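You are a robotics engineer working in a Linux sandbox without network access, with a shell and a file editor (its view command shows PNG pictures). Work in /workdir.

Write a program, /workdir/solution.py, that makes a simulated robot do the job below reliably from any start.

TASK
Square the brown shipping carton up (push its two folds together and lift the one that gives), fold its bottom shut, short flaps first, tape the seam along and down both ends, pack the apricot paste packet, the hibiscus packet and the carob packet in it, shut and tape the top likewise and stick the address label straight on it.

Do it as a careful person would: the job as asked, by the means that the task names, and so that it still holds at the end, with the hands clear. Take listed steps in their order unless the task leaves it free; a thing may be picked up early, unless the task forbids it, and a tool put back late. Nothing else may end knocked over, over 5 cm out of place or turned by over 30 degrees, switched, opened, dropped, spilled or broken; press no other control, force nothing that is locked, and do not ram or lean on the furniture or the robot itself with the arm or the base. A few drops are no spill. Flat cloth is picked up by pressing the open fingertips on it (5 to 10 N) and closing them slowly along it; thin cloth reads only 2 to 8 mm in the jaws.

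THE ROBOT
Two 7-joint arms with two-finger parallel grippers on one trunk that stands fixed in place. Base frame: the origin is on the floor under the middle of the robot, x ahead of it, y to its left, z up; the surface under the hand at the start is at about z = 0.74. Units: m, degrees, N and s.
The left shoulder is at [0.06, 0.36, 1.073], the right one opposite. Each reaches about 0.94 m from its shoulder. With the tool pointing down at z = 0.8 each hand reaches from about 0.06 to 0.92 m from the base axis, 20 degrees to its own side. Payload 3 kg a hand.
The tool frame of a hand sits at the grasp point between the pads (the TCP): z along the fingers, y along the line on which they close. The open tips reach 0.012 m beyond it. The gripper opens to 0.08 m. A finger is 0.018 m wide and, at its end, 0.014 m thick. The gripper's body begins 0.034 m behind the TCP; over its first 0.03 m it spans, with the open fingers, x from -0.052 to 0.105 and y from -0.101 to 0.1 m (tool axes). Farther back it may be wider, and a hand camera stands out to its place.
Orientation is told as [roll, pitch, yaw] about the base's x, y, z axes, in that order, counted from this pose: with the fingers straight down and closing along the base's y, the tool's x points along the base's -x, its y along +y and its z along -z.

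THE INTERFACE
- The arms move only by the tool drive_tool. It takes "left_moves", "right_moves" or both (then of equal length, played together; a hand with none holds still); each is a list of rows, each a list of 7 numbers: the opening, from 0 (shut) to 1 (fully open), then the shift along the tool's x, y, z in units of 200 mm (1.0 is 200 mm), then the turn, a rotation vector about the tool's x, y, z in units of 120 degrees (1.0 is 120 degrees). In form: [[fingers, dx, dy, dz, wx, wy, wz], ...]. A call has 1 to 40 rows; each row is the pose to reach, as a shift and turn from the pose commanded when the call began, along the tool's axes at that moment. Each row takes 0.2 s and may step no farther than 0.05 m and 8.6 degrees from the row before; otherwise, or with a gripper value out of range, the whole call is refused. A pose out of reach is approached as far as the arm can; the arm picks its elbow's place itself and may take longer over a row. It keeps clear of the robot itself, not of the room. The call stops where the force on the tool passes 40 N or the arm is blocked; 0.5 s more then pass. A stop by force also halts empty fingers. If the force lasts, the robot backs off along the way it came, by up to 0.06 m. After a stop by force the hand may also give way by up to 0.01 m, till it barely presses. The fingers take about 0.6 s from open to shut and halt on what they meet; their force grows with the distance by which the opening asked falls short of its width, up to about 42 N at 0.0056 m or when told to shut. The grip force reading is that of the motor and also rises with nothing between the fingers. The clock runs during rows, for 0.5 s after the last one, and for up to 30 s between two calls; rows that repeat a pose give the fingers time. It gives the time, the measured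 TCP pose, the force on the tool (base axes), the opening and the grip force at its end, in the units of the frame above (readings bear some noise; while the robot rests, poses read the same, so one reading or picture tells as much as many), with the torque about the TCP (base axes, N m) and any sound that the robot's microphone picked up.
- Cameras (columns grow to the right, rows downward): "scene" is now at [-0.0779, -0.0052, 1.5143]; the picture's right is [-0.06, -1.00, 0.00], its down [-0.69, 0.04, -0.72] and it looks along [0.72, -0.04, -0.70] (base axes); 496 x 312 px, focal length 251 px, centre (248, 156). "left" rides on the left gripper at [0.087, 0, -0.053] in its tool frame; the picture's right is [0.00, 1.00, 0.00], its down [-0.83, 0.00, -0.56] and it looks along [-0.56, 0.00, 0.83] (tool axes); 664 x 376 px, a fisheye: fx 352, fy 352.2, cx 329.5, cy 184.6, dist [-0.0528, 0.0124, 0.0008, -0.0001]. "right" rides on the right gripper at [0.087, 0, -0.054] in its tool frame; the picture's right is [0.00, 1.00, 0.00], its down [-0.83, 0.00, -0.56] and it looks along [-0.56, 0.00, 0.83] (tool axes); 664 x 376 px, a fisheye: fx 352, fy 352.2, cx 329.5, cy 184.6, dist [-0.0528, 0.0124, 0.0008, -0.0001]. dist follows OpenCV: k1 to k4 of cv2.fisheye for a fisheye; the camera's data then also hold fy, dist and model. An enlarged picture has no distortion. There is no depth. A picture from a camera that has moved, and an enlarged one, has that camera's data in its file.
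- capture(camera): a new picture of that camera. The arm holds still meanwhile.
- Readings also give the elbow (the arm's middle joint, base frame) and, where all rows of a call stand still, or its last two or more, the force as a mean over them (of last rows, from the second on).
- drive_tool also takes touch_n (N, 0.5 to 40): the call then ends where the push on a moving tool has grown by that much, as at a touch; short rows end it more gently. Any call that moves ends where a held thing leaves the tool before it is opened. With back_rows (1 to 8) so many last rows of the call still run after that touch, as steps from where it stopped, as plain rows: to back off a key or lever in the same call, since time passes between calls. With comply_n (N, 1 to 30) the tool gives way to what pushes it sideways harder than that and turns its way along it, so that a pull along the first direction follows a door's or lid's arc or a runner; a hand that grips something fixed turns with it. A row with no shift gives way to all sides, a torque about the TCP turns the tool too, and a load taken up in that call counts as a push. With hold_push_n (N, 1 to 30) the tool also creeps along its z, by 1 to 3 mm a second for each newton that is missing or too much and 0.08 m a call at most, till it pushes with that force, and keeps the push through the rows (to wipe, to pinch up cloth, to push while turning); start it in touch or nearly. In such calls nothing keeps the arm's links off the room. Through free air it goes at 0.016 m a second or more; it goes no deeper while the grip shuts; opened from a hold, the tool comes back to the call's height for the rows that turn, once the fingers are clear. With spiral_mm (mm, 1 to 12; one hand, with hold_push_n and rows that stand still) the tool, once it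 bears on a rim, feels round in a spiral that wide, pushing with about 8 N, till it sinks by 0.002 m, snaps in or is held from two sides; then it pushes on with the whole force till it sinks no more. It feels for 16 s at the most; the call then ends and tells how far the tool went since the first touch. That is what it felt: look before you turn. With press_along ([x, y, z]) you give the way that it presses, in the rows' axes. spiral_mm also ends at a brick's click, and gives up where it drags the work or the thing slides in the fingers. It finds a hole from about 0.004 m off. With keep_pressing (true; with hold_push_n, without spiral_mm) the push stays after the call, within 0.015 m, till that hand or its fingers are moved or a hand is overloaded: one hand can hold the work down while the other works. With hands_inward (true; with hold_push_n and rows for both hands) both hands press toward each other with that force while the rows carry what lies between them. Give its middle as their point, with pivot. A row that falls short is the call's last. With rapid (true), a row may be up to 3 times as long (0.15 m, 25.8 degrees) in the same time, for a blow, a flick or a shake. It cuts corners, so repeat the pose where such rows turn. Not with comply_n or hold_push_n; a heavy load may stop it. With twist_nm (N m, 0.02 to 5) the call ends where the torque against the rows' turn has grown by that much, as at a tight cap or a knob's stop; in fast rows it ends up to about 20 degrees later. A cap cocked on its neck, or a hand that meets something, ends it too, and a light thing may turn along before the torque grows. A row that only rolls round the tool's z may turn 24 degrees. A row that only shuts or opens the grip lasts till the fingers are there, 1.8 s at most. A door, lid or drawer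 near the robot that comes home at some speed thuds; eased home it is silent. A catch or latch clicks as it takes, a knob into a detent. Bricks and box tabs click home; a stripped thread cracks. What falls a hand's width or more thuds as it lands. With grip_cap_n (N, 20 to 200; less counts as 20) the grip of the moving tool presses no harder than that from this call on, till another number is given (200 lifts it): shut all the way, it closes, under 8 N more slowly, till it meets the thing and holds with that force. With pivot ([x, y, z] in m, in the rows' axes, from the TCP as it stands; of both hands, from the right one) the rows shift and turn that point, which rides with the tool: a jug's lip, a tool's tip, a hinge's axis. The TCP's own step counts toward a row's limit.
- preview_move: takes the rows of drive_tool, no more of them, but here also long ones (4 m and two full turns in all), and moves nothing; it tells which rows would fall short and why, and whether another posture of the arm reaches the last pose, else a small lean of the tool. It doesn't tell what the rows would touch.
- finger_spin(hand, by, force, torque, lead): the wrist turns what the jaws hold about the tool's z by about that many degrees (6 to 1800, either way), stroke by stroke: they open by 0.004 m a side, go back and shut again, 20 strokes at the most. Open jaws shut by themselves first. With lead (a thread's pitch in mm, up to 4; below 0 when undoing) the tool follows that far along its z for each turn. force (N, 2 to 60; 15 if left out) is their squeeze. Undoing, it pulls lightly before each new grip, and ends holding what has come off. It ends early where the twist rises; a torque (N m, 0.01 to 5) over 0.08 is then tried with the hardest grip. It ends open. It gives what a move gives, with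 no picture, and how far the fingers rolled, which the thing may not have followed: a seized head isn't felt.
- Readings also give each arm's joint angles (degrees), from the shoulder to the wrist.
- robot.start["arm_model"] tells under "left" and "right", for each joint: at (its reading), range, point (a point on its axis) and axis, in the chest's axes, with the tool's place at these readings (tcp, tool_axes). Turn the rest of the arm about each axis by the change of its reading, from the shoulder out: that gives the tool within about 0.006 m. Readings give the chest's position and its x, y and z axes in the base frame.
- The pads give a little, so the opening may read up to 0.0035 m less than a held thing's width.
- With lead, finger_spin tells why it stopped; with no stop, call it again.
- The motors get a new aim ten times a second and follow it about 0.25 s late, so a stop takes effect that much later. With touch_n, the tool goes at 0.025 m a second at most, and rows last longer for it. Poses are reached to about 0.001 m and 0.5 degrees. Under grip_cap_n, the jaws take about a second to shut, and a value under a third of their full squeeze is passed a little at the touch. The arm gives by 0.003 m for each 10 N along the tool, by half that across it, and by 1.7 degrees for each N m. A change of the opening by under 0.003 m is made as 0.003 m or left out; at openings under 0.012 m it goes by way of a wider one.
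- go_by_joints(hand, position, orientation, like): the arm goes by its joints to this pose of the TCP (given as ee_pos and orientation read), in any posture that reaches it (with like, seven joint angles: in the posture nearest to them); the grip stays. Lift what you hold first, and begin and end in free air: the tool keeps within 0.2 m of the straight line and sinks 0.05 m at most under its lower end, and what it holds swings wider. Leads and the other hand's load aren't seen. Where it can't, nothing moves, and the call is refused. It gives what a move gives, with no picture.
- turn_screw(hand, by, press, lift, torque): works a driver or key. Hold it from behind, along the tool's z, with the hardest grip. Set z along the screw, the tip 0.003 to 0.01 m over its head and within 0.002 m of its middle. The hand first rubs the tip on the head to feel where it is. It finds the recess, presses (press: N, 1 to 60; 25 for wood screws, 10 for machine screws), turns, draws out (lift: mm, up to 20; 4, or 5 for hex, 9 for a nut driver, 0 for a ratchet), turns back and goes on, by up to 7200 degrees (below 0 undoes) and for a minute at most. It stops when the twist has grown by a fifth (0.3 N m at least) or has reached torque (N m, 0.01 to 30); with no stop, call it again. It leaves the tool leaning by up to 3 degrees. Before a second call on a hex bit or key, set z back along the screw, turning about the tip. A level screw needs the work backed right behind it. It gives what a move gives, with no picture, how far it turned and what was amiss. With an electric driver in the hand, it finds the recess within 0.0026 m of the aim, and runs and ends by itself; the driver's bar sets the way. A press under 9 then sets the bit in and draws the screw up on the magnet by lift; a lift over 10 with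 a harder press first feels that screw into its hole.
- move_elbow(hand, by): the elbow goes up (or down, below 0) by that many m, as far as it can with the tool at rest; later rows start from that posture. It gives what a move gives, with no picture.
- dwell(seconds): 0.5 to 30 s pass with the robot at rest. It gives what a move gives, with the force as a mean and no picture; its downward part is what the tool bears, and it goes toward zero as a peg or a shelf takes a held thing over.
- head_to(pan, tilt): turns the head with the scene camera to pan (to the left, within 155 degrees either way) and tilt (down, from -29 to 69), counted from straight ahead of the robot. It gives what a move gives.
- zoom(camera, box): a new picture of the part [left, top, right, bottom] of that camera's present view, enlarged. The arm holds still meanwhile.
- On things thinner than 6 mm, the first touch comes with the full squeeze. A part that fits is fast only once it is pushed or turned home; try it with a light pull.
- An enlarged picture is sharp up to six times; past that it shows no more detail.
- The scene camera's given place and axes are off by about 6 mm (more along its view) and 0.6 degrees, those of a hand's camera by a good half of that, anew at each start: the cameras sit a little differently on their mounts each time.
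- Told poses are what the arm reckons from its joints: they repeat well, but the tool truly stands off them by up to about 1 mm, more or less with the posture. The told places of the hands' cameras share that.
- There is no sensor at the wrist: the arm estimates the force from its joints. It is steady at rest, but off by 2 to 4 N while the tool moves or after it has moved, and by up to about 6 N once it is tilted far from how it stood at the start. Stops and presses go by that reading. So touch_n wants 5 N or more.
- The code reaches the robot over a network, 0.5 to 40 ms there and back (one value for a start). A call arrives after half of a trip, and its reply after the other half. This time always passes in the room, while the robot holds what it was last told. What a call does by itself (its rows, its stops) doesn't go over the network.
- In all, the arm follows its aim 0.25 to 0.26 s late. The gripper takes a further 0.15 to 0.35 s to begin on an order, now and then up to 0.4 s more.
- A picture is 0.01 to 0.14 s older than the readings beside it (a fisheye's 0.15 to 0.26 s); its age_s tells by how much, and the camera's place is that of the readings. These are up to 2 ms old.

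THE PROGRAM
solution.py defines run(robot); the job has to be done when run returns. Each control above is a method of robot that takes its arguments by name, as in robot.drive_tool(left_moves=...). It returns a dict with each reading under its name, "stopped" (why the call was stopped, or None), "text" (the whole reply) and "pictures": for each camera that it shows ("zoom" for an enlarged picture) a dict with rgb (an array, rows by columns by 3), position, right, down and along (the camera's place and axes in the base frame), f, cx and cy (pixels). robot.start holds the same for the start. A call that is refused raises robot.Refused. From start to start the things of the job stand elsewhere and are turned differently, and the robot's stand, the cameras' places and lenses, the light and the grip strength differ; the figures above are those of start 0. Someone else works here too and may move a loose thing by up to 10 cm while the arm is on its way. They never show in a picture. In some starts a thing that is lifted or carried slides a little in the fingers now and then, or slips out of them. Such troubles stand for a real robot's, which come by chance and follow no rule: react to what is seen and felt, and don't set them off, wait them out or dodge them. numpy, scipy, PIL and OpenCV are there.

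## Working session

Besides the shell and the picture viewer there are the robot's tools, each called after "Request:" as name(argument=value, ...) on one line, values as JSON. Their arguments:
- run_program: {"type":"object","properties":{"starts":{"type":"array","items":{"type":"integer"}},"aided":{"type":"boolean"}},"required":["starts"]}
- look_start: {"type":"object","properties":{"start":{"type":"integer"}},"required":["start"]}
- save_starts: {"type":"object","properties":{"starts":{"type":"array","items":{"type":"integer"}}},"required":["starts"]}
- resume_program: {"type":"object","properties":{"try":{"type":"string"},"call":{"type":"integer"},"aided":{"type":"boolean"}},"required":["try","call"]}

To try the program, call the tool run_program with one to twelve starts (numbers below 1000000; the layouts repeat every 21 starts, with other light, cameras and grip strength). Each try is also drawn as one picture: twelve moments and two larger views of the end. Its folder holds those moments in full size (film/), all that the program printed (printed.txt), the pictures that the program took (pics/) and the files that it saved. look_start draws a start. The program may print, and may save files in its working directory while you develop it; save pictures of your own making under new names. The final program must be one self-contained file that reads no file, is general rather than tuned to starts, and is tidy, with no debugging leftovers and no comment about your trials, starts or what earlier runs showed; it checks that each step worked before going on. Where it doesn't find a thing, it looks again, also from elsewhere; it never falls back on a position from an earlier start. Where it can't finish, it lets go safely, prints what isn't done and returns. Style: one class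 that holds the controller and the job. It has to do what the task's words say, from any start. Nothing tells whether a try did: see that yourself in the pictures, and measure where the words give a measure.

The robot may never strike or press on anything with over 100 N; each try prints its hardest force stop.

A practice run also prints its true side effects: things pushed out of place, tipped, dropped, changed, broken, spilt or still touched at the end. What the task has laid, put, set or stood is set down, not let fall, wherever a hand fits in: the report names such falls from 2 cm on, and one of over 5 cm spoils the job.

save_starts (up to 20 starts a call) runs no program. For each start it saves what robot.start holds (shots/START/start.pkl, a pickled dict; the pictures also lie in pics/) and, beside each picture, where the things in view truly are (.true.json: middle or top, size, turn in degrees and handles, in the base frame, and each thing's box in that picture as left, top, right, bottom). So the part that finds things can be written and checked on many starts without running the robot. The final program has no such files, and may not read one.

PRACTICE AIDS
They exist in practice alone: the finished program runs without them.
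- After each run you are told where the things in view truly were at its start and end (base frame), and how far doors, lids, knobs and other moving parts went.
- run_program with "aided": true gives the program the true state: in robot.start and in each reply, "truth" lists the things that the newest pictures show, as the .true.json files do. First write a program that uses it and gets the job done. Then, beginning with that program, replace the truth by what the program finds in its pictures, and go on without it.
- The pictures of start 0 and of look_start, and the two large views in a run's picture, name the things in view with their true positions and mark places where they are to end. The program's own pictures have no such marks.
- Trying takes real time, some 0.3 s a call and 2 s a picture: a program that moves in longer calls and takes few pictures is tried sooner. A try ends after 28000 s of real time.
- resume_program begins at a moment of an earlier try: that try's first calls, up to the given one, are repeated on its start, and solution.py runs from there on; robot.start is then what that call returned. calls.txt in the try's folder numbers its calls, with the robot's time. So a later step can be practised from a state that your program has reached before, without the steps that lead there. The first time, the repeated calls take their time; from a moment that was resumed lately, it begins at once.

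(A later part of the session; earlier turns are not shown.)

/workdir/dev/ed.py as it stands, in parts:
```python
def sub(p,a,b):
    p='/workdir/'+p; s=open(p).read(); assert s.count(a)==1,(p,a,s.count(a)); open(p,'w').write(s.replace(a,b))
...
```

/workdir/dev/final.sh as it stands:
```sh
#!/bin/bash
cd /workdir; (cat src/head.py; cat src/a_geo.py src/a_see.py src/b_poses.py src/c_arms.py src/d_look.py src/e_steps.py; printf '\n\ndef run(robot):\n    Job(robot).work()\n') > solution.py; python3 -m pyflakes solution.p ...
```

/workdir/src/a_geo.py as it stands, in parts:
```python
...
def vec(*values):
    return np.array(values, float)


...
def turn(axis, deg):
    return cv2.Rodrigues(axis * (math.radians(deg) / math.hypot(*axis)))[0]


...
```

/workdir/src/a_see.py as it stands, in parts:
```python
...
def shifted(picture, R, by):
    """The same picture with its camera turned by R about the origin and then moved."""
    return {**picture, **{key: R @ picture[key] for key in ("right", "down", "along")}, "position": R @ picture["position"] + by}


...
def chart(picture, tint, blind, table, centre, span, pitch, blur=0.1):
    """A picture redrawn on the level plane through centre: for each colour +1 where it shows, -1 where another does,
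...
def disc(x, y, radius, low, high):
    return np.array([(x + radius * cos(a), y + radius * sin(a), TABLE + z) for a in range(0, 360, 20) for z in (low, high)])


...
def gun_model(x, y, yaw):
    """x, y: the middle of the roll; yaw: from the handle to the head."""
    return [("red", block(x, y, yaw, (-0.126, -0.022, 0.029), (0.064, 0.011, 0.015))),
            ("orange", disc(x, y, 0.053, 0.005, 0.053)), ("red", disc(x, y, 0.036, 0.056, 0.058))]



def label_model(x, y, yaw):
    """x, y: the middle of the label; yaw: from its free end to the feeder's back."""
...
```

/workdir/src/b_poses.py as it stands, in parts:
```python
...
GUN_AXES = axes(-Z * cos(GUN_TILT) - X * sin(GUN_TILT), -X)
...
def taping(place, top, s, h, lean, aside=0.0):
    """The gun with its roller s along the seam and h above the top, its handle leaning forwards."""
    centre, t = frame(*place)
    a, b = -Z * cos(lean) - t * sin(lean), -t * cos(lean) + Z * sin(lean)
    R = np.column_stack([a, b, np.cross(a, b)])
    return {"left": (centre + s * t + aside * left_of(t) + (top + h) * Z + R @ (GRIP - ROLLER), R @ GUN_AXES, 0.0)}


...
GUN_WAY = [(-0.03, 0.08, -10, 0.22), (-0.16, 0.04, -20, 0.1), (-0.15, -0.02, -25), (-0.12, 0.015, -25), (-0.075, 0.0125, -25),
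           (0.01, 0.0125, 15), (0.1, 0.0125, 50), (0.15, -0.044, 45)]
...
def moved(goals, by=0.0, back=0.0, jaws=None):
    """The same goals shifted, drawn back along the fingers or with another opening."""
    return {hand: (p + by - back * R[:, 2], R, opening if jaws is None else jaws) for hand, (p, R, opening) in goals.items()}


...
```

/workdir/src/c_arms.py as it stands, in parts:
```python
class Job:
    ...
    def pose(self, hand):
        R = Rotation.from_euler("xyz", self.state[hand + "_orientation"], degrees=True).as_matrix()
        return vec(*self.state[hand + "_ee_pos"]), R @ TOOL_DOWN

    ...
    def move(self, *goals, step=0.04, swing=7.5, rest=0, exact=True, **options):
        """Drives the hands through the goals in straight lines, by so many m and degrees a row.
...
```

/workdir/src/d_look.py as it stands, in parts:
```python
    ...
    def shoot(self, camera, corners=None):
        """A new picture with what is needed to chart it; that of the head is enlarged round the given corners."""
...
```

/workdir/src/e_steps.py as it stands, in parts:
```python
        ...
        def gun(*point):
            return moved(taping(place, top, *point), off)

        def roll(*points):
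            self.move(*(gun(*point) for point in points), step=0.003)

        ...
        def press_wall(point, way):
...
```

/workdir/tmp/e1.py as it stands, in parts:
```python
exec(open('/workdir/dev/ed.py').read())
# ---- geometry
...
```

```bash
cd /workdir && cat src/d_look.py; cat dev/dbg.py
```

```text
    # ---------------------------------------------------------------- looking

    def blind(self, camera):
        """Spheres round the parts of the robot that a camera may have in view, and round the gun while it is held."""
        parts = [carried(fingers(self.aim[hand][2]), *self.pose(hand)) + (0, 0, 0, 0.004) if hand == camera else
                 spheres(hand, self.reading(hand, "joint angles"), self.aim[hand][2]) + (0, 0, 0, 0.015) for hand in HANDS]
        if self.load == "tape gun":
            parts.append(carried(GUN_IN_HAND, *self.pose("left")) + (0, 0, 0, 0.012))
        return np.vstack(parts)

    def shoot(self, camera, corners=None):
        """A new picture with what is needed to chart it; that of the head is enlarged round the given corners."""
        if camera in HANDS:
            self.wait(0.5)
            picture = self.robot.capture(camera=camera)["pictures"][camera]
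        else:
            pixels = np.clip(project(self.head, corners), 0, self.head["rgb"].shape[1::-1])
            picture = shifted(self.robot.zoom(camera=camera, box=[int(v) for v in (*pixels.min(0), *pixels.max(0))])["pictures"]["zoom"], *self.skew)
        return picture, self.tint[camera], self.blind(camera), self.table

    def on_table(self, x, y):
        front, ahead = frame(*self.table)
        return 0 < (vec(x, y, 0) - front) @ ahead < WORK_DEPTH and abs((vec(x, y, 0) - front) @ left_of(ahead)) < TABLE_WIDTH / 2

    def find_table(self, shots):
        views = [chart(*shot, vec(0.8, 0, TABLE), 1.2, 0.01) for shot in shots]
        rows, columns = np.nonzero(sum(view["table"] for view in views) > 0.5)
        if len(rows) < 1000:
            raise RuntimeError("the table is not in view")
        middle = views[0]["corner"] + 0.01 * vec(np.median(columns), np.median(rows), 0)
        fits = [fit(views, table_model, (*(middle - 0.35 * heading(yaw))[:2], yaw), (0.08, 0.08, 10)) for yaw in range(-60, 61, 30)]
        self.table = max(fits, key=lambda place: agreement(views, table_model(*place)))

    def choose_parks(self):
        """Finds each hand a place that is clear of the walls, of the other arm's work and of the head's view of the table's middle."""
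        def cost(hand, goal):
            strain, (balls,) = self.sweep(hand, [goal])
            apart = math.dist(goal[hand][0][:2], middle[:2])
            return strain + self.crowding(balls, 0.05) + max(0, -gap(balls[4:], view)) / 0.01 + max(apart - 0.55, 10 * (0.55 - apart))

        front, ahead = frame(*self.table)
        eye, middle = vec(*self.robot.start["pictures"]["scene"]["position"]), front + 0.2 * ahead + 0.05 * left_of(ahead) + 0.85 * Z
        view = np.array([(*(eye + (middle - eye) * f), 0.27 * f) for f in np.linspace(0.2, 1, 12)])
        for hand in HANDS:
            goals = [{hand: (SHOULDER[hand] + 0.42 * heading(bearing) + 0.05 * Z, leaning(ahead, 0, -1), 1.0)} for bearing in range(-60, 61, 5)]
            self.parks.update(min(goals, key=functools.partial(cost, hand)))
        self.robot.head_to(pan=yaw_of(middle - eye), tilt=42)
        self.head = self.robot.capture(camera="scene")["pictures"]["scene"]

    def spot(self, name, shot, centre, span, pitch):
        """How like a thing the best match in one picture is, and its place. A good match where it was seen last counts first."""
        model, colour, size, height = THINGS[name]
        views = [chart(*shot, flat(centre) + (TABLE + height) * Z, span, pitch)]
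        fits = [fit(views, model, self.places[name])] if name in self.places else []
        if not fits or likeness(views, model(*fits[0])) < 0.45:
            fits += search(views, model, colour, size, self.on_table)
        return max(((likeness(views, model(*place)), place) for place in fits if abs(place - centre)[:2].max() < span - 0.04),
                   key=lambda match: match[0], default=(-1, None))

    def survey(self, *names):
        """Looks for things from the parking places and, while one is missing, from along the table's edge."""
        front, ahead = frame(*self.table)
        self.park()
        shots = [self.shoot(hand) for hand in HANDS] + [self.shoot("scene", block(*self.table, (0.25, 0, 0.05), (0.25, 0.62, 0.05)))]
        viewpoints = [("left", 0.33), ("right", -0.3), ("left", 0.05), ("right", -0.05)]
        while True:
            for name in list(names):
                sightings = [self.spot(name, shot, front + 0.23 * ahead, 0.65, 0.003) for shot in shots]
                best, place = max(sightings, key=lambda sighting: sighting[0])
                if best > LIKE:
                    alike = [other for like, other in sightings if like > 0.7 * best and math.dist(other[:2], place[:2]) < 0.03]
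                    self.places[name] = vec(*np.mean(alike, 0)[:2], place[2])
                    names = [other for other in names if other != name]
            if not names:
                return
            if not viewpoints:
                raise RuntimeError("not found: " + ", ".join(names))
            hand, side = viewpoints.pop(0)
            self.swing_to(hand, self.hover({hand: (front + 0.08 * ahead + side * left_of(ahead), leaning(ahead, 0, -1), 1.0)}, 1.1))
            shots = [self.shoot(hand)]
            self.park(hand)

    def see_carton(self, model, *guesses):
        """The carton's place and shape in the head's picture, near one of the guesses or wherever it has got to."""
        x, y, yaw, *shape = guesses[0]
        shot = self.shoot("scene", block(x, y, 0, (0, 0, 0.12), (0.24, 0.28, 0.12)))
        views = [chart(*shot, vec(x, y, TABLE + 0.08), 0.36, 0.0016, blur=1.5)]
        fits = [fit(views, model, guess) for guess in guesses]
        if max(likeness(views, model(*values)) for values in fits) < 0.5:
            fits += search(views, model, "brown", 0.2, self.on_table, yaw + vec(-24, -12, 0, 12, 24), shape)
        values = max(fits, key=lambda values: agreement(views, model(*values)))
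        if likeness(views, model(*values)) < 0.3:
            raise RuntimeError("the carton does not have the shape that it should")
        return values

    def see_flat(self, *guesses):
        self.park()
        self.places["carton"] = self.see_carton(flat_model, *guesses)
        return self.places["carton"]

    def measure_box(self, place, short, long):
        """Measures the standing carton; the arguments tell where it is expected and how its flaps are bent."""
        values = self.see_carton(box_model(self.rim), (*place, short, long))
        self.box, self.bends = values[:3], values[3:]

    def see_box(self, place, short, long):
        self.park()
        self.measure_box(place, short, long)

    def see_label(self, model, place, height):
        """How like a model the head's picture is round a place, and the place that fits best."""
        shot = self.shoot("scene", block(*place, (0, 0, height), (0.14, 0.14, 0.04)))
        views = [chart(*shot, vec(*place[:2], TABLE + height), 0.15, 0.0012, blur=1.5)]
        found = fit(views, model, place, (0.005, 0.005, 3))
        return likeness(views, model(*found)), found

    def measure_flat(self):
        """Measures the flat carton from two opposite sides, so that a hand camera's errors cancel, and sets the head right by it."""
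        self.skew = np.eye(3), np.zeros(3)
        before = self.see_flat(self.places["carton"])
        centre = frame(*before)[0]
        hand = min(HANDS, key=lambda hand: np.linalg.norm(centre - SHOULDER[hand]))
        out = unit(flat(centre - SHOULDER[hand]))
        fits, slots = [], 0
        for d in (left_of(out), -left_of(out)):
            self.approach({hand: (centre - 0.08 * out - 0.11 * d + 1.02 * Z, leaning(d, 0, -1), 1.0)}, height=1.02)
            views = [chart(*self.shoot(hand), centre + (TABLE + 0.01) * Z, 0.3, 0.0012, blur=2)]
            fits.append(fit(views, flat_model, before))
            slots += agreement(views, slots_model(*fits[-1])) - agreement(views, slots_model(*fits[-1] + 180 * Z))
        after = self.see_flat(before)
        if math.dist(before[:2], after[:2]) > 0.012 or math.dist(fits[0][:2], fits[1][:2]) > 0.025:
            raise RuntimeError("the carton has moved")
        seen, true = self.see_carton(flat_model, (*after, 0)), np.mean(fits, 0)
        spin = turn(Z, true[2] - seen[2])
        self.skew = spin, flat(true) - spin @ flat(seen) - Z * seen[3] / 1000
        self.places["carton"] = true + 180 * (slots < 0) * Z

    def reach_for(self, name, grasps, jaws):
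        """Brings a hand close to a thing, looking at it from there until it is where it was thought; gives the easiest grasp."""
        for _ in range(4):
            place = self.places[name]
            choice = self.easiest(grasps(place), name)
            way = grasps(place)[choice]
            (hand,) = way[0]
            self.approach(moved(way[0], 0.04 * Z, 0.04, jaws), *way)
            like, found = self.spot(name, self.shoot(hand), place, 0.22, 0.0012)
            if like > LIKE:
                found[2] = place[2] + wrap(found[2] - place[2], 180 if name in PACKETS else 360)
                self.places[name] = found
                if near(found, place, 0.02, 12):
                    return grasps(found)[choice]
            else:
                self.survey(name)
        raise RuntimeError(f"the {name} was not where it had been seen")


# ---- development helpers
import sys, pickle, copy, traceback, time as _time
class Slow(BaseException): pass
_LOG=open('log.txt','w')
def log(*a): _LOG.write(' '.join(str(x) for x in a)+'\n'); _LOG.flush()
def truth(out): return {t['name'].replace('brown shipping carton','C').strip():t for t in out.get('truth',[])}
def fmt(a,k=1,n=0): return '['+' '.join('%.*f'%(n,x*k) for x in a)+']'
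def where():
    f=sys._getframe(); names=[]
    while f:
        n=f.f_code.co_name
        if n not in ('where','f','<module>','<listcomp>','<genexpr>','<lambda>','<dictcomp>','run','drive','move'): names.append(n)
        if n=='drive': break
        f=f.f_back
    return '.'.join(names[::-1])
def true_place(T,name):
    k={'carton':'C','label':'address label','tape gun':'red tape gun'}.get(name,name)
    if k not in T: return None
    c=vec(*T[k]['centre']); y=T[k]['yaw']; a=heading(y)
    if name=='carton': c=c+0.07*a
    if name=='label': y+=90
    if name=='tape gun': c=c+0.037*a+0.006*left_of(a)
    return vec(c[0],c[1],y)
class Spy:
    def __init__(s,r): s.r=r; s.start=r.start; s.Refused=r.Refused; s.n=0; s.T=truth(r.start); s.t=r.start["time"]; s.slow=0
    def __getattr__(s,name):
        def f(**kw):
            s.n+=1; t0=_time.time()
            try: o=getattr(s.r,name)(**kw)
            except s.Refused as e:
                log('#%d'%s.n,where(),name,'REFUSED',str(e)[:200])
                if _time.time()-t0>200: log('   NOTE SLOW',s.n,_time.time()-t0); raise Slow
                raise
            dt=_time.time()-t0; rt=max(1,o.get('time',s.t)-s.t); s.t=o.get('time',s.t)
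            if dt>20+12*rt:
                log('   NOTE SLOW',s.n,'%.0f s for %.1f'%(dt,rt)); s.slow+=dt
                if s.slow>300: raise Slow
            s.T.update(truth(o)); T=truth(o); line='#%d t%.0f %s %s'%(s.n,o.get('time',-1),where(),name[:2])
            for h in HANDS:
                if h+'_moves' in kw or kw.get('hand')==h: line+=' | %s%s F%s T%s o%.1f q%s'%(h[0].upper(),fmt(o[h+'_ee_pos'],1000),fmt(o[h+'_wrist_force']),fmt(o[h+'_torque'],1,2),1000*o[h+'_opening'],fmt(o[h+'_joint angles']))
            line+=' || '+' '.join('%s=%.0f'%(''.join(w[0] for w in n.split()[1:]),t['now']) for n,t in sorted(T.items()) if 'now' in t and abs(t['now'])>1.5 and 'back wall' not in n)
            if 'C' in T: line+=' C%s y%.0f t%s'%(fmt(T['C']['centre'],1000),T['C']['yaw'],T['C']['tilt'])
            if 'left_opening' in o and o['left_grip_force']>8 and o['left_opening']>0.01:
                Rh=Rotation.from_euler('xyz',o['left_orientation'],degrees=True).as_matrix()@TOOL_DOWN
                for n,t in T.items():
                    d=Rh.T@(vec(*t.get('centre',(0,0,0)))-o['left_ee_pos'])
                    if (n=='red tape gun' and np.linalg.norm(d)<0.12) or (n.endswith('packet') and np.linalg.norm(d)<0.04): line+=' HELD '+n[:5]+fmt(d,1000)+'g%.0f'%o['left_grip_force']
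            log(line)
            note=[l[:200] for l in o['text'].split('\n') if name in('drive_tool','go_by_joints','dwell') and not l.startswith(('left_','right_','time','chest','head','truth','left joints','right joints','stops so far','hardest press'))]
            if note: log('   NOTE',s.n,note)
            return o
        return f
class Dev(Job):
    def __init__(s,robot): super().__init__(Spy(robot)); s.k=0; s.dump=[]
    def shoot(s,camera,corners=None):
        shot=super().shoot(camera,corners); s.k+=1
        pickle.dump({'n':s.robot.n,'camera':camera,'where':where(),'tint':shot[1],'blind':shot[2],'skew':s.skew,'T':s.robot.T,'table':s.table,'places':dict(s.places),'rim':s.rim,'box':s.box,'bends':s.bends},open('shot%03d.pkl'%s.robot.n,'wb')); return shot
    def spot(s,name,shot,centre,span,pitch):
        like,p=super().spot(name,shot,centre,span,pitch); t=true_place(s.robot.T,name)
        log('   SPOT',name,'%.2f'%like,p is not None and fmt(p*(1000,1000,1)),'err',None if t is None or p is None else fmt((*1000*(p-t)[:2],wrap(p[2]-t[2],180)))); return like,p
    def see_carton(s,model,*guess):
        global likeness
        keep=likeness
        def spy(*a): s.like=keep(*a); return s.like
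        likeness=spy
        try: v=super().see_carton(model,*guess)
        finally: likeness=keep
        T=s.robot.T; t=None
        if 'C' in T:
            c=flat(T['C']['centre']); u=heading(T['C']['yaw']); n=left_of(u)
            t=c+0.07*u if model is flat_model else c+u*(0.07-run_in(v[3])) if model is tube_model else c+n*0.0718*np.sign(n@(flat(v[:3])-c))
        log('   SEE',model.__name__,'%.2f'%s.like,fmt(v[:2],1000),fmt(v[2:]),'err',t is not None and fmt((*1000*(v[:2]-t[:2]),wrap(v[2]-T['C']['yaw'],180)),1,1)); return v
    def see_label(s,model,place,height):
        like,p=super().see_label(model,place,height); t=true_place(s.robot.T,'label')
        log('   LABEL',model.__name__,'%.2f'%like,'off',fmt((p-place)*(1000,1000,1),1,1),'true off',t is not None and fmt((*1000*(t-place)[:2],wrap(t[2]-place[2],180)),1,1)); return like,p
    def measure_flat(s):
        super().measure_flat(); t=true_place(s.robot.T,'carton'); p=s.places['carton']
        log('   FLAT',fmt(p*(1000,1000,1)),'skew',fmt(s.skew[1]+s.skew[0]@flat(p)-flat(p),1000,1),'%.1f'%yaw_of(s.skew[0][:,0]),'err',t is not None and fmt((*1000*(p-t)[:2],wrap(p[2]-t[2])),1,1))
    def best_place(s,costs,yaws):
        p=super().best_place(costs,yaws); log('   PLAN',costs.__name__,fmt(p*(1000,1000,1)),fmt(costs(p),1,1)); return p
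    KEEP=('homes','aim','tint','places','parks','load','table','head','bench','berth','dock','box','bends','skew','rim','taped')
    def back_off(s):
        try: super().back_off()
        except Exception as e: log('BACKOFF FAILED',repr(e)); raise
    def drive(s,first=0,last=99,tries=2):
        class Stop(Exception): pass
        def wrapped(k,what,step):
            n=[0]
            def f():
                if not n[0]: pickle.dump({'n':s.robot.n,'time':s.state['time'],**{a:copy.deepcopy(getattr(s,a)) for a in s.KEEP}},open('state%02d.pkl'%k,'wb'))
                n[0]+=1; log('STEP',k,what,'at call',s.robot.n,'t=%.0f'%s.state['time'])
                try: step()
                except (RuntimeError,s.robot.Refused) as e:
                    log('FAILED',k,repr(e),'|',' < '.join('%s:%d'%(f.name,f.lineno) for f in traceback.extract_tb(e.__traceback__)[::-1]))
                    if n[0]>=tries: print('GAVE UP',k,what,e); raise Stop
                    raise
            return what,f
        steps=[wrapped(k,*x) for k,x in list(enumerate(s.steps()))[first:last]]; s.steps=lambda:list(steps)
        try: s.work(); log('DONE t=%.0f'%s.state['time'])
        except (Stop,Slow): pass
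```

```bash
cd /workdir && sed -n 1,235p src/e_steps.py
```

```text
    # ---------------------------------------------------------------- the carton

    def squeeze(self, k):
        """How hard the hands press towards each other; k points to the left one."""
        return (self.reading("left", "wrist_force") - self.reading("right", "wrist_force")) @ k / 2

    def drag(self, places):
        """Presses on the flat carton and draws it along the table through the places.

        It follows a turn best under an upright hand whose fingertips are on one wall."""
        options = list(itertools.product(HANDS, (0, 90, 180, 270), (0, 25)))
        ways = [[pressing(hand, place, spin, lean) for place in places] for hand, spin, lean in options]
        way = ways[self.easiest([way[::2] for way in ways], dislikes=[spin % 180 / 30 + lean / 12 for _, spin, lean in options])]
        self.approach(moved(way[0], 0.025 * Z), *way[::2])
        self.move(way[0], step=0.003)
        self.move(*way, step=0.006, swing=3)
        self.move(moved(way[-1], 0.04 * Z), step=0.01)

    def lay_out(self):
        """Moves the flat carton to where both hands have room at its folds, looking at it after each part of a long turn."""
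        place = self.see_flat(self.places["carton"])
        goal = self.best_place(self.squaring_cost, range(-120, -44, 15))
        for _ in range(10):
            if sum(self.squaring_cost(place)) < sum(self.squaring_cost(goal)) + 1.5 or near(place, goal, 0.005, 3):
                return
            stops = [stop for stop in self.route(place, goal) if abs(wrap(stop[2] - place[2])) < 50]
            self.drag(stops)
            place = self.see_flat(stops[-1], stops[len(stops) // 2], place)
        raise RuntimeError("the flat carton did not come along")

    def see_tube(self):
        """Measures the carton at any stage of being squared up and gives the angle of its short walls."""
        self.park()
        *place, angle = self.see_carton(tube_model, *((*self.places["carton"], angle) for angle in (85, 45, 5)))
        self.places["carton"] = vec(*place)
        return angle

    def squeeze_folds(self, fold, u):
        """Pushes the folds together until the one that gives can be lifted, and tells how far that took."""
        free, push = self.squeeze(-u), 0.008
        for _ in range(6):
            self.move(fold(0, push), step=0.004)
            missing = 30 - self.squeeze(-u) + free
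            if missing < 2:
                return push
            push += min(0.006, 0.00045 * missing)
        raise RuntimeError("the hands did not meet the carton's folds")

    def square_up(self):
        """Raises the short walls and bends them well past upright, as they spring back."""
        start = self.see_tube()
        if start < 12:
            start = 0
            self.lay_out()
        place = self.places["carton"]
        fold, u = functools.partial(folding, place, self.folder(place)[1]), heading(place[2])
        self.approach(moved(fold(start, -0.014), 0.04 * Z), fold(60, 0))
        self.lower(fold(start, -0.012))
        push = 0 if start else self.squeeze_folds(fold, u)
        arc = ((4, 1), (7, 0.94), (11, 0.7), (15, 0.47), (20, 0.3), (30, 0.18), *((angle, 0) for angle in (40, 50, 60, 68, 75, 80, 85, 90)))
        self.move(*(fold(angle, max(0.002, share * push), np.interp(angle, (50, 60, 75, 85), (0, 0.002, 0.002, 0.008)))
                    for angle, share in arc if angle > min(start, 84)), step=0.006)
        self.withdraw("left", 0.05 * Z - 0.03 * u, 0.2 * Z - 0.05 * u)
        self.park("left")
        self.move(*(only("right", fold(angle, 0.002, 0.008 - (angle - 90) / 9000)) for angle in range(95, 141, 5)), step=0.008, exact=False)
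        self.wait(6)
        self.move(*(only("right", fold(angle, 0, -0.001)) for angle in range(130, 79, -10)), step=0.012)
        self.withdraw("right", 0.03 * Z + 0.02 * u)
        angle = self.see_tube()
        if abs(angle - 90) > 14:
            raise RuntimeError("the carton did not stay square")
        middle, u = frame(*self.places["carton"])
        self.box = vec(*(middle + u * (run_in(angle) - HALF_WIDE * (1 - cos(angle))))[:2], yaw_of(-u))

    def tumble(self, start, shape):
        """Takes the carton between the hands, turns its near side up and sets it down on the bench."""
        clamp = functools.partial(tumbling, start, self.bench, shape, self.tumbler(start, self.bench, shape, (35, 42, 50))[1])
        self.approach(*(clamp(*point) for point in TUMBLE_WAY))
        free = self.squeeze(heading(start[2]))
        self.move(clamp(0, -0.005), step=0.004)
        if self.squeeze(heading(start[2])) - free < 4:
            raise RuntimeError("the hands did not meet the carton's sides")
        self.move(*(clamp(f, -0.005, 0.015) for f in np.linspace(0, 1, 16)), step=0.02)
        self.move(clamp(1, -0.005, 0.0005), step=0.004)
        self.move(*(clamp(*point) for point in TUMBLE_WAY[-2:]), step=0.005)

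    def stand_up(self):
        self.tumble(self.box, TUBE_UP)
        self.see_box(self.bench, 0, 0)

    def turn_over(self):
        self.tumble(self.box + 90 * Z, BOX_OVER)
        self.tumble(self.bench, BOX_UP)
        self.rim = LOW_RIM
        self.see_box(self.bench + 90 * Z, 0, 0)

    def bring(self, goal, sides):
        """Slides the standing carton to a place by one of the flaps on the given sides, unless it is there or they are all down."""
        self.see_box(self.box, *self.bends)
        for _ in range(3):
            start, (short, long) = self.box, self.bends
            if near(start, goal, 0.015, 5, 180) or long > 25:
                self.box = vec(*start[:2], goal[2] + wrap(start[2] - goal[2], 180))
                return
            ways = [[pinching(hand, between(start, end, f), self.rim, side, long if side % 180 else short, camera) for f in np.linspace(0, 1, 9)]
                    for end in (goal, goal + 180 * Z) if abs(wrap(end[2] - start[2])) < 120
                    for hand in HANDS for side in sides for camera in (1, -1)]
            way = ways[self.easiest([way[::2] for way in ways])]
            self.approach(moved(way[0], back=0.045, jaws=0.6), *way[::2])
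            self.move(moved(way[0], jaws=0.6), step=0.015)
            self.move(way[0], rest=5, grip_cap_n=200)
            self.move(*way, step=0.015, swing=5)
            self.move(moved(way[-1], jaws=0.5), rest=3)
            self.move(moved(way[-1], back=0.06, jaws=0.5))
            self.see_box(goal, short, long)
        raise RuntimeError("the carton did not come along")

    def spread_flaps(self, place, half):
        push = functools.partial(spreading, place, half)
        self.approach(moved(push(-16), 0.05 * Z), push(90))
        self.move(*(push(bend) for bend in (-16, *range(0, 91, 15))), step=0.008)
        self.wait(4)
        self.move(*(push(bend) for bend in (75, 60, 45, 30, 15)), step=0.015)
        self.move(moved(push(15), 0.08 * Z))

    def open_long_flaps(self):
        self.bring(self.bench + 90 * Z, (0, 180))
        self.spread_flaps(self.box - 90 * Z, HALF_WIDE)
        self.see_box(self.box, self.bends[0], -45)
        if self.bends[1] > -25:
            raise RuntimeError("the long flaps did not stay open")

    def open_short_flaps(self):
        self.bring(self.berth, (0, 180))
        self.spread_flaps(self.box, HALF_LONG)
        self.see_box(self.box, -45, self.bends[1])
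        if self.bends[0] > -25:
            raise RuntimeError("the short flaps did not stay open")

    def fold_short_flaps(self):
        self.bring(self.bench if self.rim == HIGH_RIM else self.berth, (90, 270))
        push = functools.partial(tucking, self.box, self.rim)
        self.approach(push(-0.075, 0.022, 0.2), push(0.038, 0))
        self.move(push(-0.05, 0.024, 0.2), push(-0.03, 0.038, 0.6), push(-0.008, 0.045), push(0.02, 0.04), push(0.033, 0.025),
                  push(0.038, 0.005), push(0.038, -0.01), push(0.034, -0.022), push(0.026 - 0.003 * (self.rim == HIGH_RIM), -0.027), step=0.006)
        self.wait(10)
        self.move(push(0.035, 0.04), step=0.012)
        self.move(push(-0.02, 0.1))
        self.see_box(self.box, 80, self.bends[1])
        if self.bends[0] < 45:
            raise RuntimeError("the short flaps did not stay down")

    def fold_long_flaps(self):
        """A short flap that stands up a little would jam the long ones, so where there is room one hand holds it down at first."""
        self.bring(self.dock, (90, 270))
        place = self.box
        push = functools.partial(closing, place, self.rim)
        outside, way = push(-70, 0.08), [push(bend) for bend in range(-45, 76, 15)]
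        if self.bends[1] < -30:
            holder, folder = sorted(HANDS, key=lambda hand: self.trouble(holding(hand, self.box)))
            hold = functools.partial(holding, holder, self.box)
            self.approach({**outside, **hold(0, 0.07)}, {**way[6], **hold()}, outside, push(90))
            self.move(hold(), step=0.008)
            self.move(*(only(folder, goal) for goal in way[:7]), step=0.007)
            self.move(hold(0.03, 0.065), moved(only(holder, outside), 0.05 * Z), only(holder, outside), step=0.02)
            way[:6] = [{**goal, **only(folder, way[6])} for goal in way[:6]]
        else:
            self.approach(outside, push(90))
        self.move(*way, push(90), step=0.007)
        self.wait(10)
        self.move(*(push(bend) for bend in (75, 60, 45, 30)), step=0.012)
        self.see_box(self.box, 90, 50)
        if self.bends[1] < 35 or not near(self.box, place, 0.018, 8):
            raise RuntimeError("the long flaps did not stay down")

    # ---------------------------------------------------------------- things in the hand

    def take(self, name, grasps, jaws, widths, force):
        """Closes the left hand on a thing and lifts it a little."""
        goal, lifted = self.reach_for(name, grasps, jaws)
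        self.move(moved(goal, back=0.035, jaws=jaws), moved(goal, jaws=jaws), step=0.01, touch_n=10)
        self.move(goal, rest=5, grip_cap_n=force)
        if not widths[0] < self.reading("left", "opening") < widths[1]:
            raise RuntimeError(f"the jaws missed the {name}")
        self.load = name
        self.homes.setdefault(name, (goal, lifted))
        self.move(lifted, step=0.008, swing=5)

    def check_load(self):
        if self.reading("left", "opening") < 0.015:
            raise RuntimeError(f"the {self.load} has slipped out")

    def put_back(self):
        """Sets what the left hand holds down where it was first taken from."""
        goal, lifted = self.homes[self.load]
        self.approach(lifted, goal, height=1.2)
        self.move(moved(goal, 0.003 * Z), step=0.008, swing=5)
        self.load = None
        self.move(moved(goal, 0.003 * Z, jaws=0.8), rest=3)
        self.move(moved(goal, 0.003 * Z, 0.08, 0.8))

    def pack(self, name):
        if name in self.places:
            self.park("right")
            self.take(name, lambda place: packet_grasps(place, PACKETS[name][3]), 0.85, (0.024, 0.058), 20)
            self.rise("left", height=0.98)
            self.check_load()
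            self.measure_box(self.box, *self.bends)
            goal = packing(self.box, *SLOTS[name])
            self.approach(moved(goal, 0.18 * Z), goal, height=0.98)
            self.move(moved(goal, 0.08 * Z))
            self.move(goal, step=0.008)
            self.check_load()
            self.load = None
            del self.places[name]
            self.move(moved(goal, jaws=0.76), rest=4)
            self.withdraw("left", 0.05 * Z, step=0.015)
            self.withdraw("left", 0.15 * Z)

    # ---------------------------------------------------------------- the tape

    def steady(self, top, options, points, spring=0):
        """Holds the carton down with the right hand, clear of the gun at the given points. On flaps that stand up
        the hand twists by spring as they go down, so that the fingertips ride on them without turning the carton."""
        left = self.sweep("left", [taping(self.box, top, *point) for point in points], gun=True, start=self.reading("left", "joint angles"))[1]
        s, spin, lean, camera = self.steadier(self.box, top, options, left)[1]
        way = [moved(steadying(self.box, top, s, spin - spring * min(1, h / 0.03) ** 2, lean, camera, 1 - spring / 60 * max(0, 1 - (h / 0.03) ** 2)), h * Z)
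               for h in (0.06, 0.03, 0.024, 0.016, 0.008, 0)]
        self.approach(moved(way[0], 0.02 * Z - 0.1 * heading(self.box[2] + 90)), way[-1], height=top + 0.14)
        self.move(way[0])
        free = self.reading("right", "wrist_force")[2]
        self.move(*way, step=0.005, swing=2)
        for depth in (0.005, 0.008, 0.011, 0.014, 0.017, 0.02):
            self.move(moved(way[-1], -depth * Z), step=0.006)
```

```bash
cd /workdir && sed -n 236,443p src/e_steps.py
```

```text
            if self.reading("right", "wrist_force")[2] - free > 14:
                return
        raise RuntimeError("the right hand did not meet the carton's top")

    def let_go(self):
        self.withdraw("right", 0.03 * Z, step=0.01)
        self.withdraw("right", 0.05 * Z - 0.16 * heading(self.box[2] + 90))

    def tape(self):
        """Tapes the seam that is on top, unless the flaps are held down already."""
        top = self.rim + (BOARD if self.rim == HIGH_RIM else 0.0005)
        self.see_box(self.box, *self.bends)
        if not self.taped:
            self.take("tape gun", gun_grasps, 0.7, (0.015, 0.028), 200)
            self.rise("left", height=1.2)
            self.swing_to("left", *(taping(self.box, top, *point) for point in GUN_WAY))
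            self.steady(top, AHEAD_OF_GUN, GUN_WAY[:5], 11)
            if not near(self.see_carton(lambda *place: box_model(self.rim)(*place, 90, 90), self.box), self.box, 0.015, 6):
                raise RuntimeError("the carton has moved")
            self.check_load()
            self.run_tape(self.box, top)
            self.taped = True
            self.park("right")
            self.put_back()
            self.see_box(self.box, 90, 90)
        self.taped = False
        if self.bends[1] < 75:
            raise RuntimeError("the tape does not hold the flaps down")

    def run_tape(self, place, top):
        """Rolls the gun up the near end, along the seam and down the far end, and tips it there to cut the tape."""
        radius, leg, t = 0.0125, 0.038, heading(place[2])
        n, end, off, width = left_of(t), HALF_LONG + BOARD + radius, np.zeros(3), self.reading("left", "opening")

        def gun(*point):
            return moved(taping(place, top, *point), off)

        def roll(*points):
            self.move(*(gun(*point) for point in points), step=0.003)

        def astray(*point):
            """How far the roller really stands from a point."""
            (p, R), (p0, R0, _) = self.pose("left"), taping(place, top, *point)["left"]
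            return p - p0 + (R - R0) @ GUN_AXES.T @ (ROLLER - GRIP)

        def pried():
            return self.reading("left", "opening") > width + 0.00025

        def press_wall(point, way):
            roll(point)
            free = self.reading("left", "torque") @ n
            for _ in range(14):
                missing = 5.8 - (self.reading("left", "torque") @ n - free) * (way @ t) / 0.143
                if missing < 0.4 or pried():
                    return
                off[:] += way * min(0.003, 0.001 * missing)
                roll(point)
            raise RuntimeError("the roller did not find the carton's end")

        def press_top(point, free):
            for _ in range(8):
                roll(point)
                missing = 7.5 - (self.reading("left", "wrist_force")[2] - free)
                off[2] -= 0.0004 * missing * (abs(missing) > 2)
                if missing < 2 or pried():
                    return
            raise RuntimeError("the roller did not find the carton's top")

        self.move(gun(*GUN_WAY[1]), gun(*GUN_WAY[2]), gun(-0.14, -leg, -25), step=0.02)
        self.sounds = ""
        off[:] = -0.005 * t
        press_wall((-end, -leg, -25), t)
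        roll((-end, -0.004, -25))
        off[:] = t * (astray(-end, 0, -25) @ t)
        roll((-end - 0.001, 0.004, -25), (-end + 0.005, radius + 0.003, -25), (-0.1, radius + 0.004, -25))
        free = self.reading("left", "wrist_force")[2]
        press_top((-0.1, radius, -25), free)
        roll((-0.075, radius, -25))
        if "rip" not in self.sounds:
            raise RuntimeError("the tape did not catch")
        self.let_go()
        for s, lean in ((-0.045, -10), (-0.015, 5), (0.015, 20), (0.045, 35), (0.075, 50), (0.098, 50)):
            press_top((s, radius, lean), free)
        self.steady(top, BEHIND_GUN, GUN_WAY[6:])
        off[2] = astray(0, radius, 50)[2]
        roll((0.104, radius, 50), (end - 0.005, radius + 0.002, 50), (end + 0.009, 0.004, 50), (end + 0.009, -0.012, 50))
        off[:] += 0.009 * t
        press_wall((end, -0.012, 50), -t)
        roll((end, -leg - 0.006, 50))
        off[:] += 0.004 * t
        roll((end, -leg - 0.006, 50))
        self.move(gun(end, -leg - 0.006, 36), swing=2)
        self.move(gun(end + 0.035, -leg, 36), step=0.004)
        self.move(gun(end + 0.035, 0.05, 36), step=0.01)
        self.let_go()
        self.move(gun(end, 0.13, 20))
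        if "snap" not in self.sounds:
            raise RuntimeError("the tape was not cut")

    # ---------------------------------------------------------------- the label

    def peel_label(self):
        """Takes the label by its free end and lifts it off the feeder."""
        goal, lifted = self.reach_for("label", label_grasps, 0.8)
        d = heading(self.places["label"][2])
        self.move(moved(goal, -0.04 * d, jaws=0.8), step=0.02)
        self.move(moved(goal, jaws=0.8), step=0.008)
        self.move(goal, rest=5, grip_cap_n=200)
        self.move(*(moved(goal, f * d + h * Z) for f, h in ((0.002, 0.015), (0.012, 0.04), (0.03, 0.075))), lifted, step=0.005)
        self.load, self.homes["label"] = "label", (goal, lifted)
        self.park()
        if self.see_label(label_model, self.places["label"], FEEDER)[0] > LIKE:
            self.load = None
            raise RuntimeError("the label stayed on the feeder")

    def stick_label(self):
        """Lays the label beside the seam, its far edge first, and presses it on."""
        self.see_box(self.box, 90, 90)
        centre, t = frame(*self.box)
        place = vec(*(centre - 0.004 * t - 0.028 * left_of(t))[:2], self.box[2])
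        if self.load:
            way = [labelling(place, slope) for slope in range(45, -1, -9)]
            self.approach(moved(way[0], 0.05 * Z), *way)
            self.move(moved(way[0], 0.008 * Z), step=0.015)
            self.load = None
            self.move(*way, moved(way[-1], -0.002 * Z), step=0.003)
            self.move(moved(way[-1], 0.001 * Z, jaws=0.16), rest=3)
            self.move(self.here("right", back=0.025), step=0.003)
            self.withdraw("right", 0.06 * Z, step=0.01)
        ways = [[steadying(place, LOW_RIM + 0.0005, s, 0, lean, -1, 0.45) for s in (0.045, 0.02, 0, -0.025, -0.047)] for lean in (0, 20, 40)]
        way = ways[self.easiest(ways)]
        self.approach(moved(way[0], 0.05 * Z), *way, height=0.95)
        for k, dab in enumerate(way):
            self.move(moved(dab, (0.04 if k > 2 else 0.012) * Z), step=0.015)
            self.move(moved(dab, -0.003 * Z), moved(dab, 0.012 * Z), step=0.006)
        self.park()
        like, found = self.see_label(stuck_label_model, place, WALL + BOARD)
        if like < LIKE or not near(found, place, 0.025, 7):
            raise RuntimeError("the label does not lie straight on the top")

    # ---------------------------------------------------------------- the job

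    def find_carton(self):
        self.find_table([(picture, self.tint[camera], self.blind(camera), None) for camera, picture in self.robot.start["pictures"].items()])
        self.choose_parks()
        self.survey("carton")

    def find_things(self):
        """Finds the rest, the tray being under the packets, and chooses the places for the work."""
        self.survey("label", "tape gun", *PACKETS)
        a, b = max(itertools.combinations([self.places[name] for name in PACKETS], 2), key=lambda ends: math.dist(ends[0][:2], ends[1][:2]))
        self.places["tray"] = vec(*(a + b)[:2] / 2, yaw_of(b - a))
        self.bench = self.best_place(self.bench_cost, (90, 105, 75, 120))
        self.berth = self.best_place(self.berth_cost, (90, 105, 75, 120))
        self.dock = self.best_place(self.dock_cost, (25, 10, 40))

    def back_off(self):
        """Takes the hands out of the way and puts down what the left one holds; the label stays in the right."""
        self.wait(2)
        for hand, (p, _, jaws) in self.here(*HANDS).items():
            if math.dist(self.pose(hand)[0], p) > 0.03:
                self.aim[hand] = (*self.pose(hand), jaws)
        if self.load == "tape gun" and self.aim["right"][0][2] < 1.0:
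            self.let_go()
            self.park("right")
        if self.load not in (None, "label"):
            if self.reading("left", "opening") > 0.015:
                self.put_back()
            self.load = None
        for hand in HANDS:
            if self.aim[hand][0][2] < 1.05:
                self.move(self.here(hand, jaws=0.0 if self.load else max(0.6, self.aim[hand][2])), rest=3)
                self.move(self.here(hand, back=0.03), step=0.01, exact=False)
        self.park()

    def steps(self):
        return [("find the carton", self.find_carton), ("measure the carton", self.measure_flat),
                ("find the other things", self.find_things), ("square the carton up", self.square_up),
                ("stand it on its top", self.stand_up), ("fold the bottom's short flaps", self.fold_short_flaps),
                ("fold the bottom's long flaps", self.fold_long_flaps), ("tape the bottom", self.tape), ("turn the carton over", self.turn_over),
                ("open the long flaps", self.open_long_flaps), ("open the short flaps", self.open_short_flaps),
                *((f"pack the {name}", functools.partial(self.pack, name)) for name in PACKETS),
                ("fold the top's short flaps", self.fold_short_flaps), ("fold the top's long flaps", self.fold_long_flaps),
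                ("tape the top", self.tape), ("peel the label off", self.peel_label), ("stick the label on", self.stick_label)]

    def attempt(self, what, step):
        """Tries a step a few times, backing off after each failure, and tells whether it worked."""
        for _ in range(4):
            try:
                step()
                return True
            except (RuntimeError, self.robot.Refused) as reason:
                print(f"Could not {what}: {reason}")
            for _ in range(2):
                with contextlib.suppress(RuntimeError, self.robot.Refused):
                    self.back_off()
                    break
        return False

    def work(self):
        steps = self.steps()
        while steps and self.attempt(*steps[0]):
            del steps[0]
        if self.load:
            with contextlib.suppress(RuntimeError, self.robot.Refused):
                self.put_back()
                self.park()
        print("Not done: " + "; ".join(what for what, _ in steps) if steps else "The carton is packed, taped and labelled.")
```

```bash
cd /workdir && cat dev/ed.py && ls dev | tr '\n' ' ' && cp -r src old/src_068 && python3 - <<'P'
exec(open('dev/ed.py').read())
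sub('src/a_see.py','''disc(x, y, 0.036, 0.056, 0.058))]



def label_model''','''disc(x, y, 0.036, 0.056, 0.058))]


def label_model''')
sub('src/d_look.py','''    def measure_flat(self):''','''    def see_droop(self):
        """How far the gun has turned in the jaws, told from how its handle tapers in the hand's picture and how wide it looks."""
        picture, tint, *_ = self.shoot("left")
        p, R = self.pose("left")
        view = chart(shifted(picture, GUN_AXES @ R.T, -GUN_AXES @ R.T @ p), tint, [], None, vec(-0.058, 0, 0), 0.022, 0.0002)
        widths = 0.0002 * np.maximum(1, (view["scarlet"] > 0).sum(0))
        slope, middle = np.polyfit(np.linspace(-0.022, 0.022, len(widths)), 1 / widths, 1)
        droop = (math.degrees(0.052 * slope / middle) - 0.8 + 50 * (1 - 0.0218 * middle)) / 2
        if abs(droop) > 15:
            raise RuntimeError("the gun has turned in the jaws")
        return droop * min(1, abs(droop) / 5)

    def measure_flat(self):''')
sub('src/e_steps.py','''        def gun(*point):
            return moved(taping(place, top, *point), off)
''','''        def gun(*point):
            p, R, jaws = taping(place, top, *point)["left"]
            return {"left": (p + off, R @ slid.T, jaws)}
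''')
sub('src/e_steps.py','''            return p - p0 + (R - R0) @ GUN_AXES.T''','''            return p - p0 + (R @ slid - R0) @ GUN_AXES.T''')
sub('src/e_steps.py','''        self.move(gun(*GUN_WAY[1]), gun(*GUN_WAY[2]), gun(-0.14, -leg, -25), step=0.02)
        self.sounds = ""
        off[:] = -0.005 * t
        press_wall((-end, -leg, -25), t)
        roll((-end, -0.004, -25))
''','''        self.move(*(taping(place, top, *point) for point in (GUN_WAY[1], (-0.16, -0.01, -25))), step=0.02)
        slid = turn(Y, self.see_droop())
        self.move(gun(*GUN_WAY[2]), gun(-0.14, -leg, -25), step=0.02)
        self.sounds = ""
        off[:] = -0.005 * t
        press_wall((-end, -leg, -25), t)
        roll((-end, -0.004, -25))
''')
P
cat dev/t62.py; grep -n "rip" runs/067*/log.txt | head -20
```

```text
def sub(p,a,b):
    p='/workdir/'+p; s=open(p).read(); assert s.count(a)==1,(p,a,s.count(a)); open(p,'w').write(s.replace(a,b))
def redef(p,name,new):
    """replace a def (method or function) by new text"""
    import re
    p='/workdir/'+p; s=open(p).read(); m=re.search(r'^( *)def %s\(.*?(?=^\n+(?:\1)?\S|\Z)'%name,s,re.S|re.M)
    L=s.split('\n'); i=s[:m.start()].count('\n'); ind=len(m.group(1)); j=i+1
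    while j<len(L) and (not L[j].strip() or len(L[j])-len(L[j].lstrip())>ind): j+=1
    while not L[j-1].strip(): j-=1
    open(p,'w').write('\n'.join(L[:i]+(new.strip('\n').split('\n') if new else [])+L[j+(not new):]))
base.py dbg.py e1.py e2.py e3.py e4.py e5.py e6.py e7.py e8.py e9.py ed.py f1.py f10.py f11.py f2.py f3.py f4.py f5.py f6.py f7.py f8.py f9.py final.sh kin.py last.sh lay.py lg.sh mk.sh model.py mont.py out.sh sum.sh t1.py t10.py t11.py t12.py t13.py t14.py t15.py t16.py t17.py t18.py t19.py t2.py t20.py t21.py t22.py t23.py t24.py t25.py t26.py t27.py t28.py t29.py t3.py t30.py t31.py t32.py t33.py t34.py t4.py t40.py t41.py t42.py t43.py t44.py t45.py t5.py t50.py t51.py t52.py t53.py t54.py t55.py t56.py t57.py t58.py t59.py t6.py t60.py t61.py t62.py t63.py t7.py t8.py t9.py tp.sh v0.py v1.py v2.py vis.py exec(open('/workdir/src/a_geo.py').read())
import re,glob,sys
for f in sorted(glob.glob('/workdir/runs/%s*/log.txt'%sys.argv[1])):
    o=[]; cur=None
    for l in open(f):
        h=re.search(r'HELD red t\[([^]]*)\]g(\d+)',l); w=l.split()[2].split('attempt.')[-1] if l[0]=='#' else ''
        if w=='tape.take' and h:
            q=vec(*map(float,re.search(r'q\[([^]]*)\]',l)[1].split())); R=forward('left',q)[1]; roll=np.degrees(np.arcsin(R[2,1]))
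            if cur is None or cur['n']: cur={'t':'','n':0,'rip':None,'last':''}; o.append(cur)
            cur['t']+=' %.0f:%s'%(roll,h[1].split()[2])
        elif cur and h and not cur['n'] and 'run_tape' not in w and w!=cur['last'] and w in('tape.rise','tape.swing_to'): cur['t']+=' '+w[5]+h[1].split()[2]; cur['last']=w
        elif cur and 'run_tape' in w and h:
            if not cur['n']: cur['t']+=' [%s]g%s'%(h[1],h[2])
            cur['n']+=1
        elif cur and 'rip' in l and 'heard' in l and cur['rip'] is None: cur['rip']=cur['n']
        elif cur and l.startswith('FAILED') and cur['n'] and 'x' not in cur: cur['t']+=' '+l[22:50]; cur['x']=1
    if o: print(f.split('/')[3],' |'.join(c['t']+' rip@%s'%c['rip'] for c in o))
runs/067_start1/log.txt:330:   NOTE 266 ['heard: rip']
runs/067_start1/log.txt:334:   NOTE 269 ['heard: rip, rip']
runs/067_start1/log.txt:338:   NOTE 272 ['heard: rip']
runs/067_start1/log.txt:341:   NOTE 274 ['heard: rip']
runs/067_start1/log.txt:345:   NOTE 277 ['heard: rip, rip']
runs/067_start1/log.txt:347:   NOTE 278 ['heard: rip, rip']
runs/067_start1/log.txt:349:   NOTE 279 ['heard: rip']
runs/067_start1/log.txt:352:   NOTE 281 ['heard: rip, rip']
runs/067_start1/log.txt:354:   NOTE 282 ['heard: rip, rip']
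runs/067_start1/log.txt:358:   NOTE 285 ['heard: rip, rip']
runs/067_start1/log.txt:643:   NOTE 537 ['heard: rip']
runs/067_start1/log.txt:646:   NOTE 539 ['heard: rip, rip']
runs/067_start1/log.txt:650:   NOTE 542 ['heard: rip']
runs/067_start1/log.txt:652:   NOTE 543 ['heard: rip']
runs/067_start1/log.txt:656:   NOTE 546 ['heard: rip, rip']
runs/067_start1/log.txt:658:   NOTE 547 ['heard: rip, rip']
runs/067_start1/log.txt:660:   NOTE 548 ['heard: rip']
runs/067_start1/log.txt:663:   NOTE 550 ['heard: rip, rip']
runs/067_start1/log.txt:666:   NOTE 552 ['heard: rip, rip']
runs/067_start1/log.txt:669:   NOTE 554 ['heard: rip']
```

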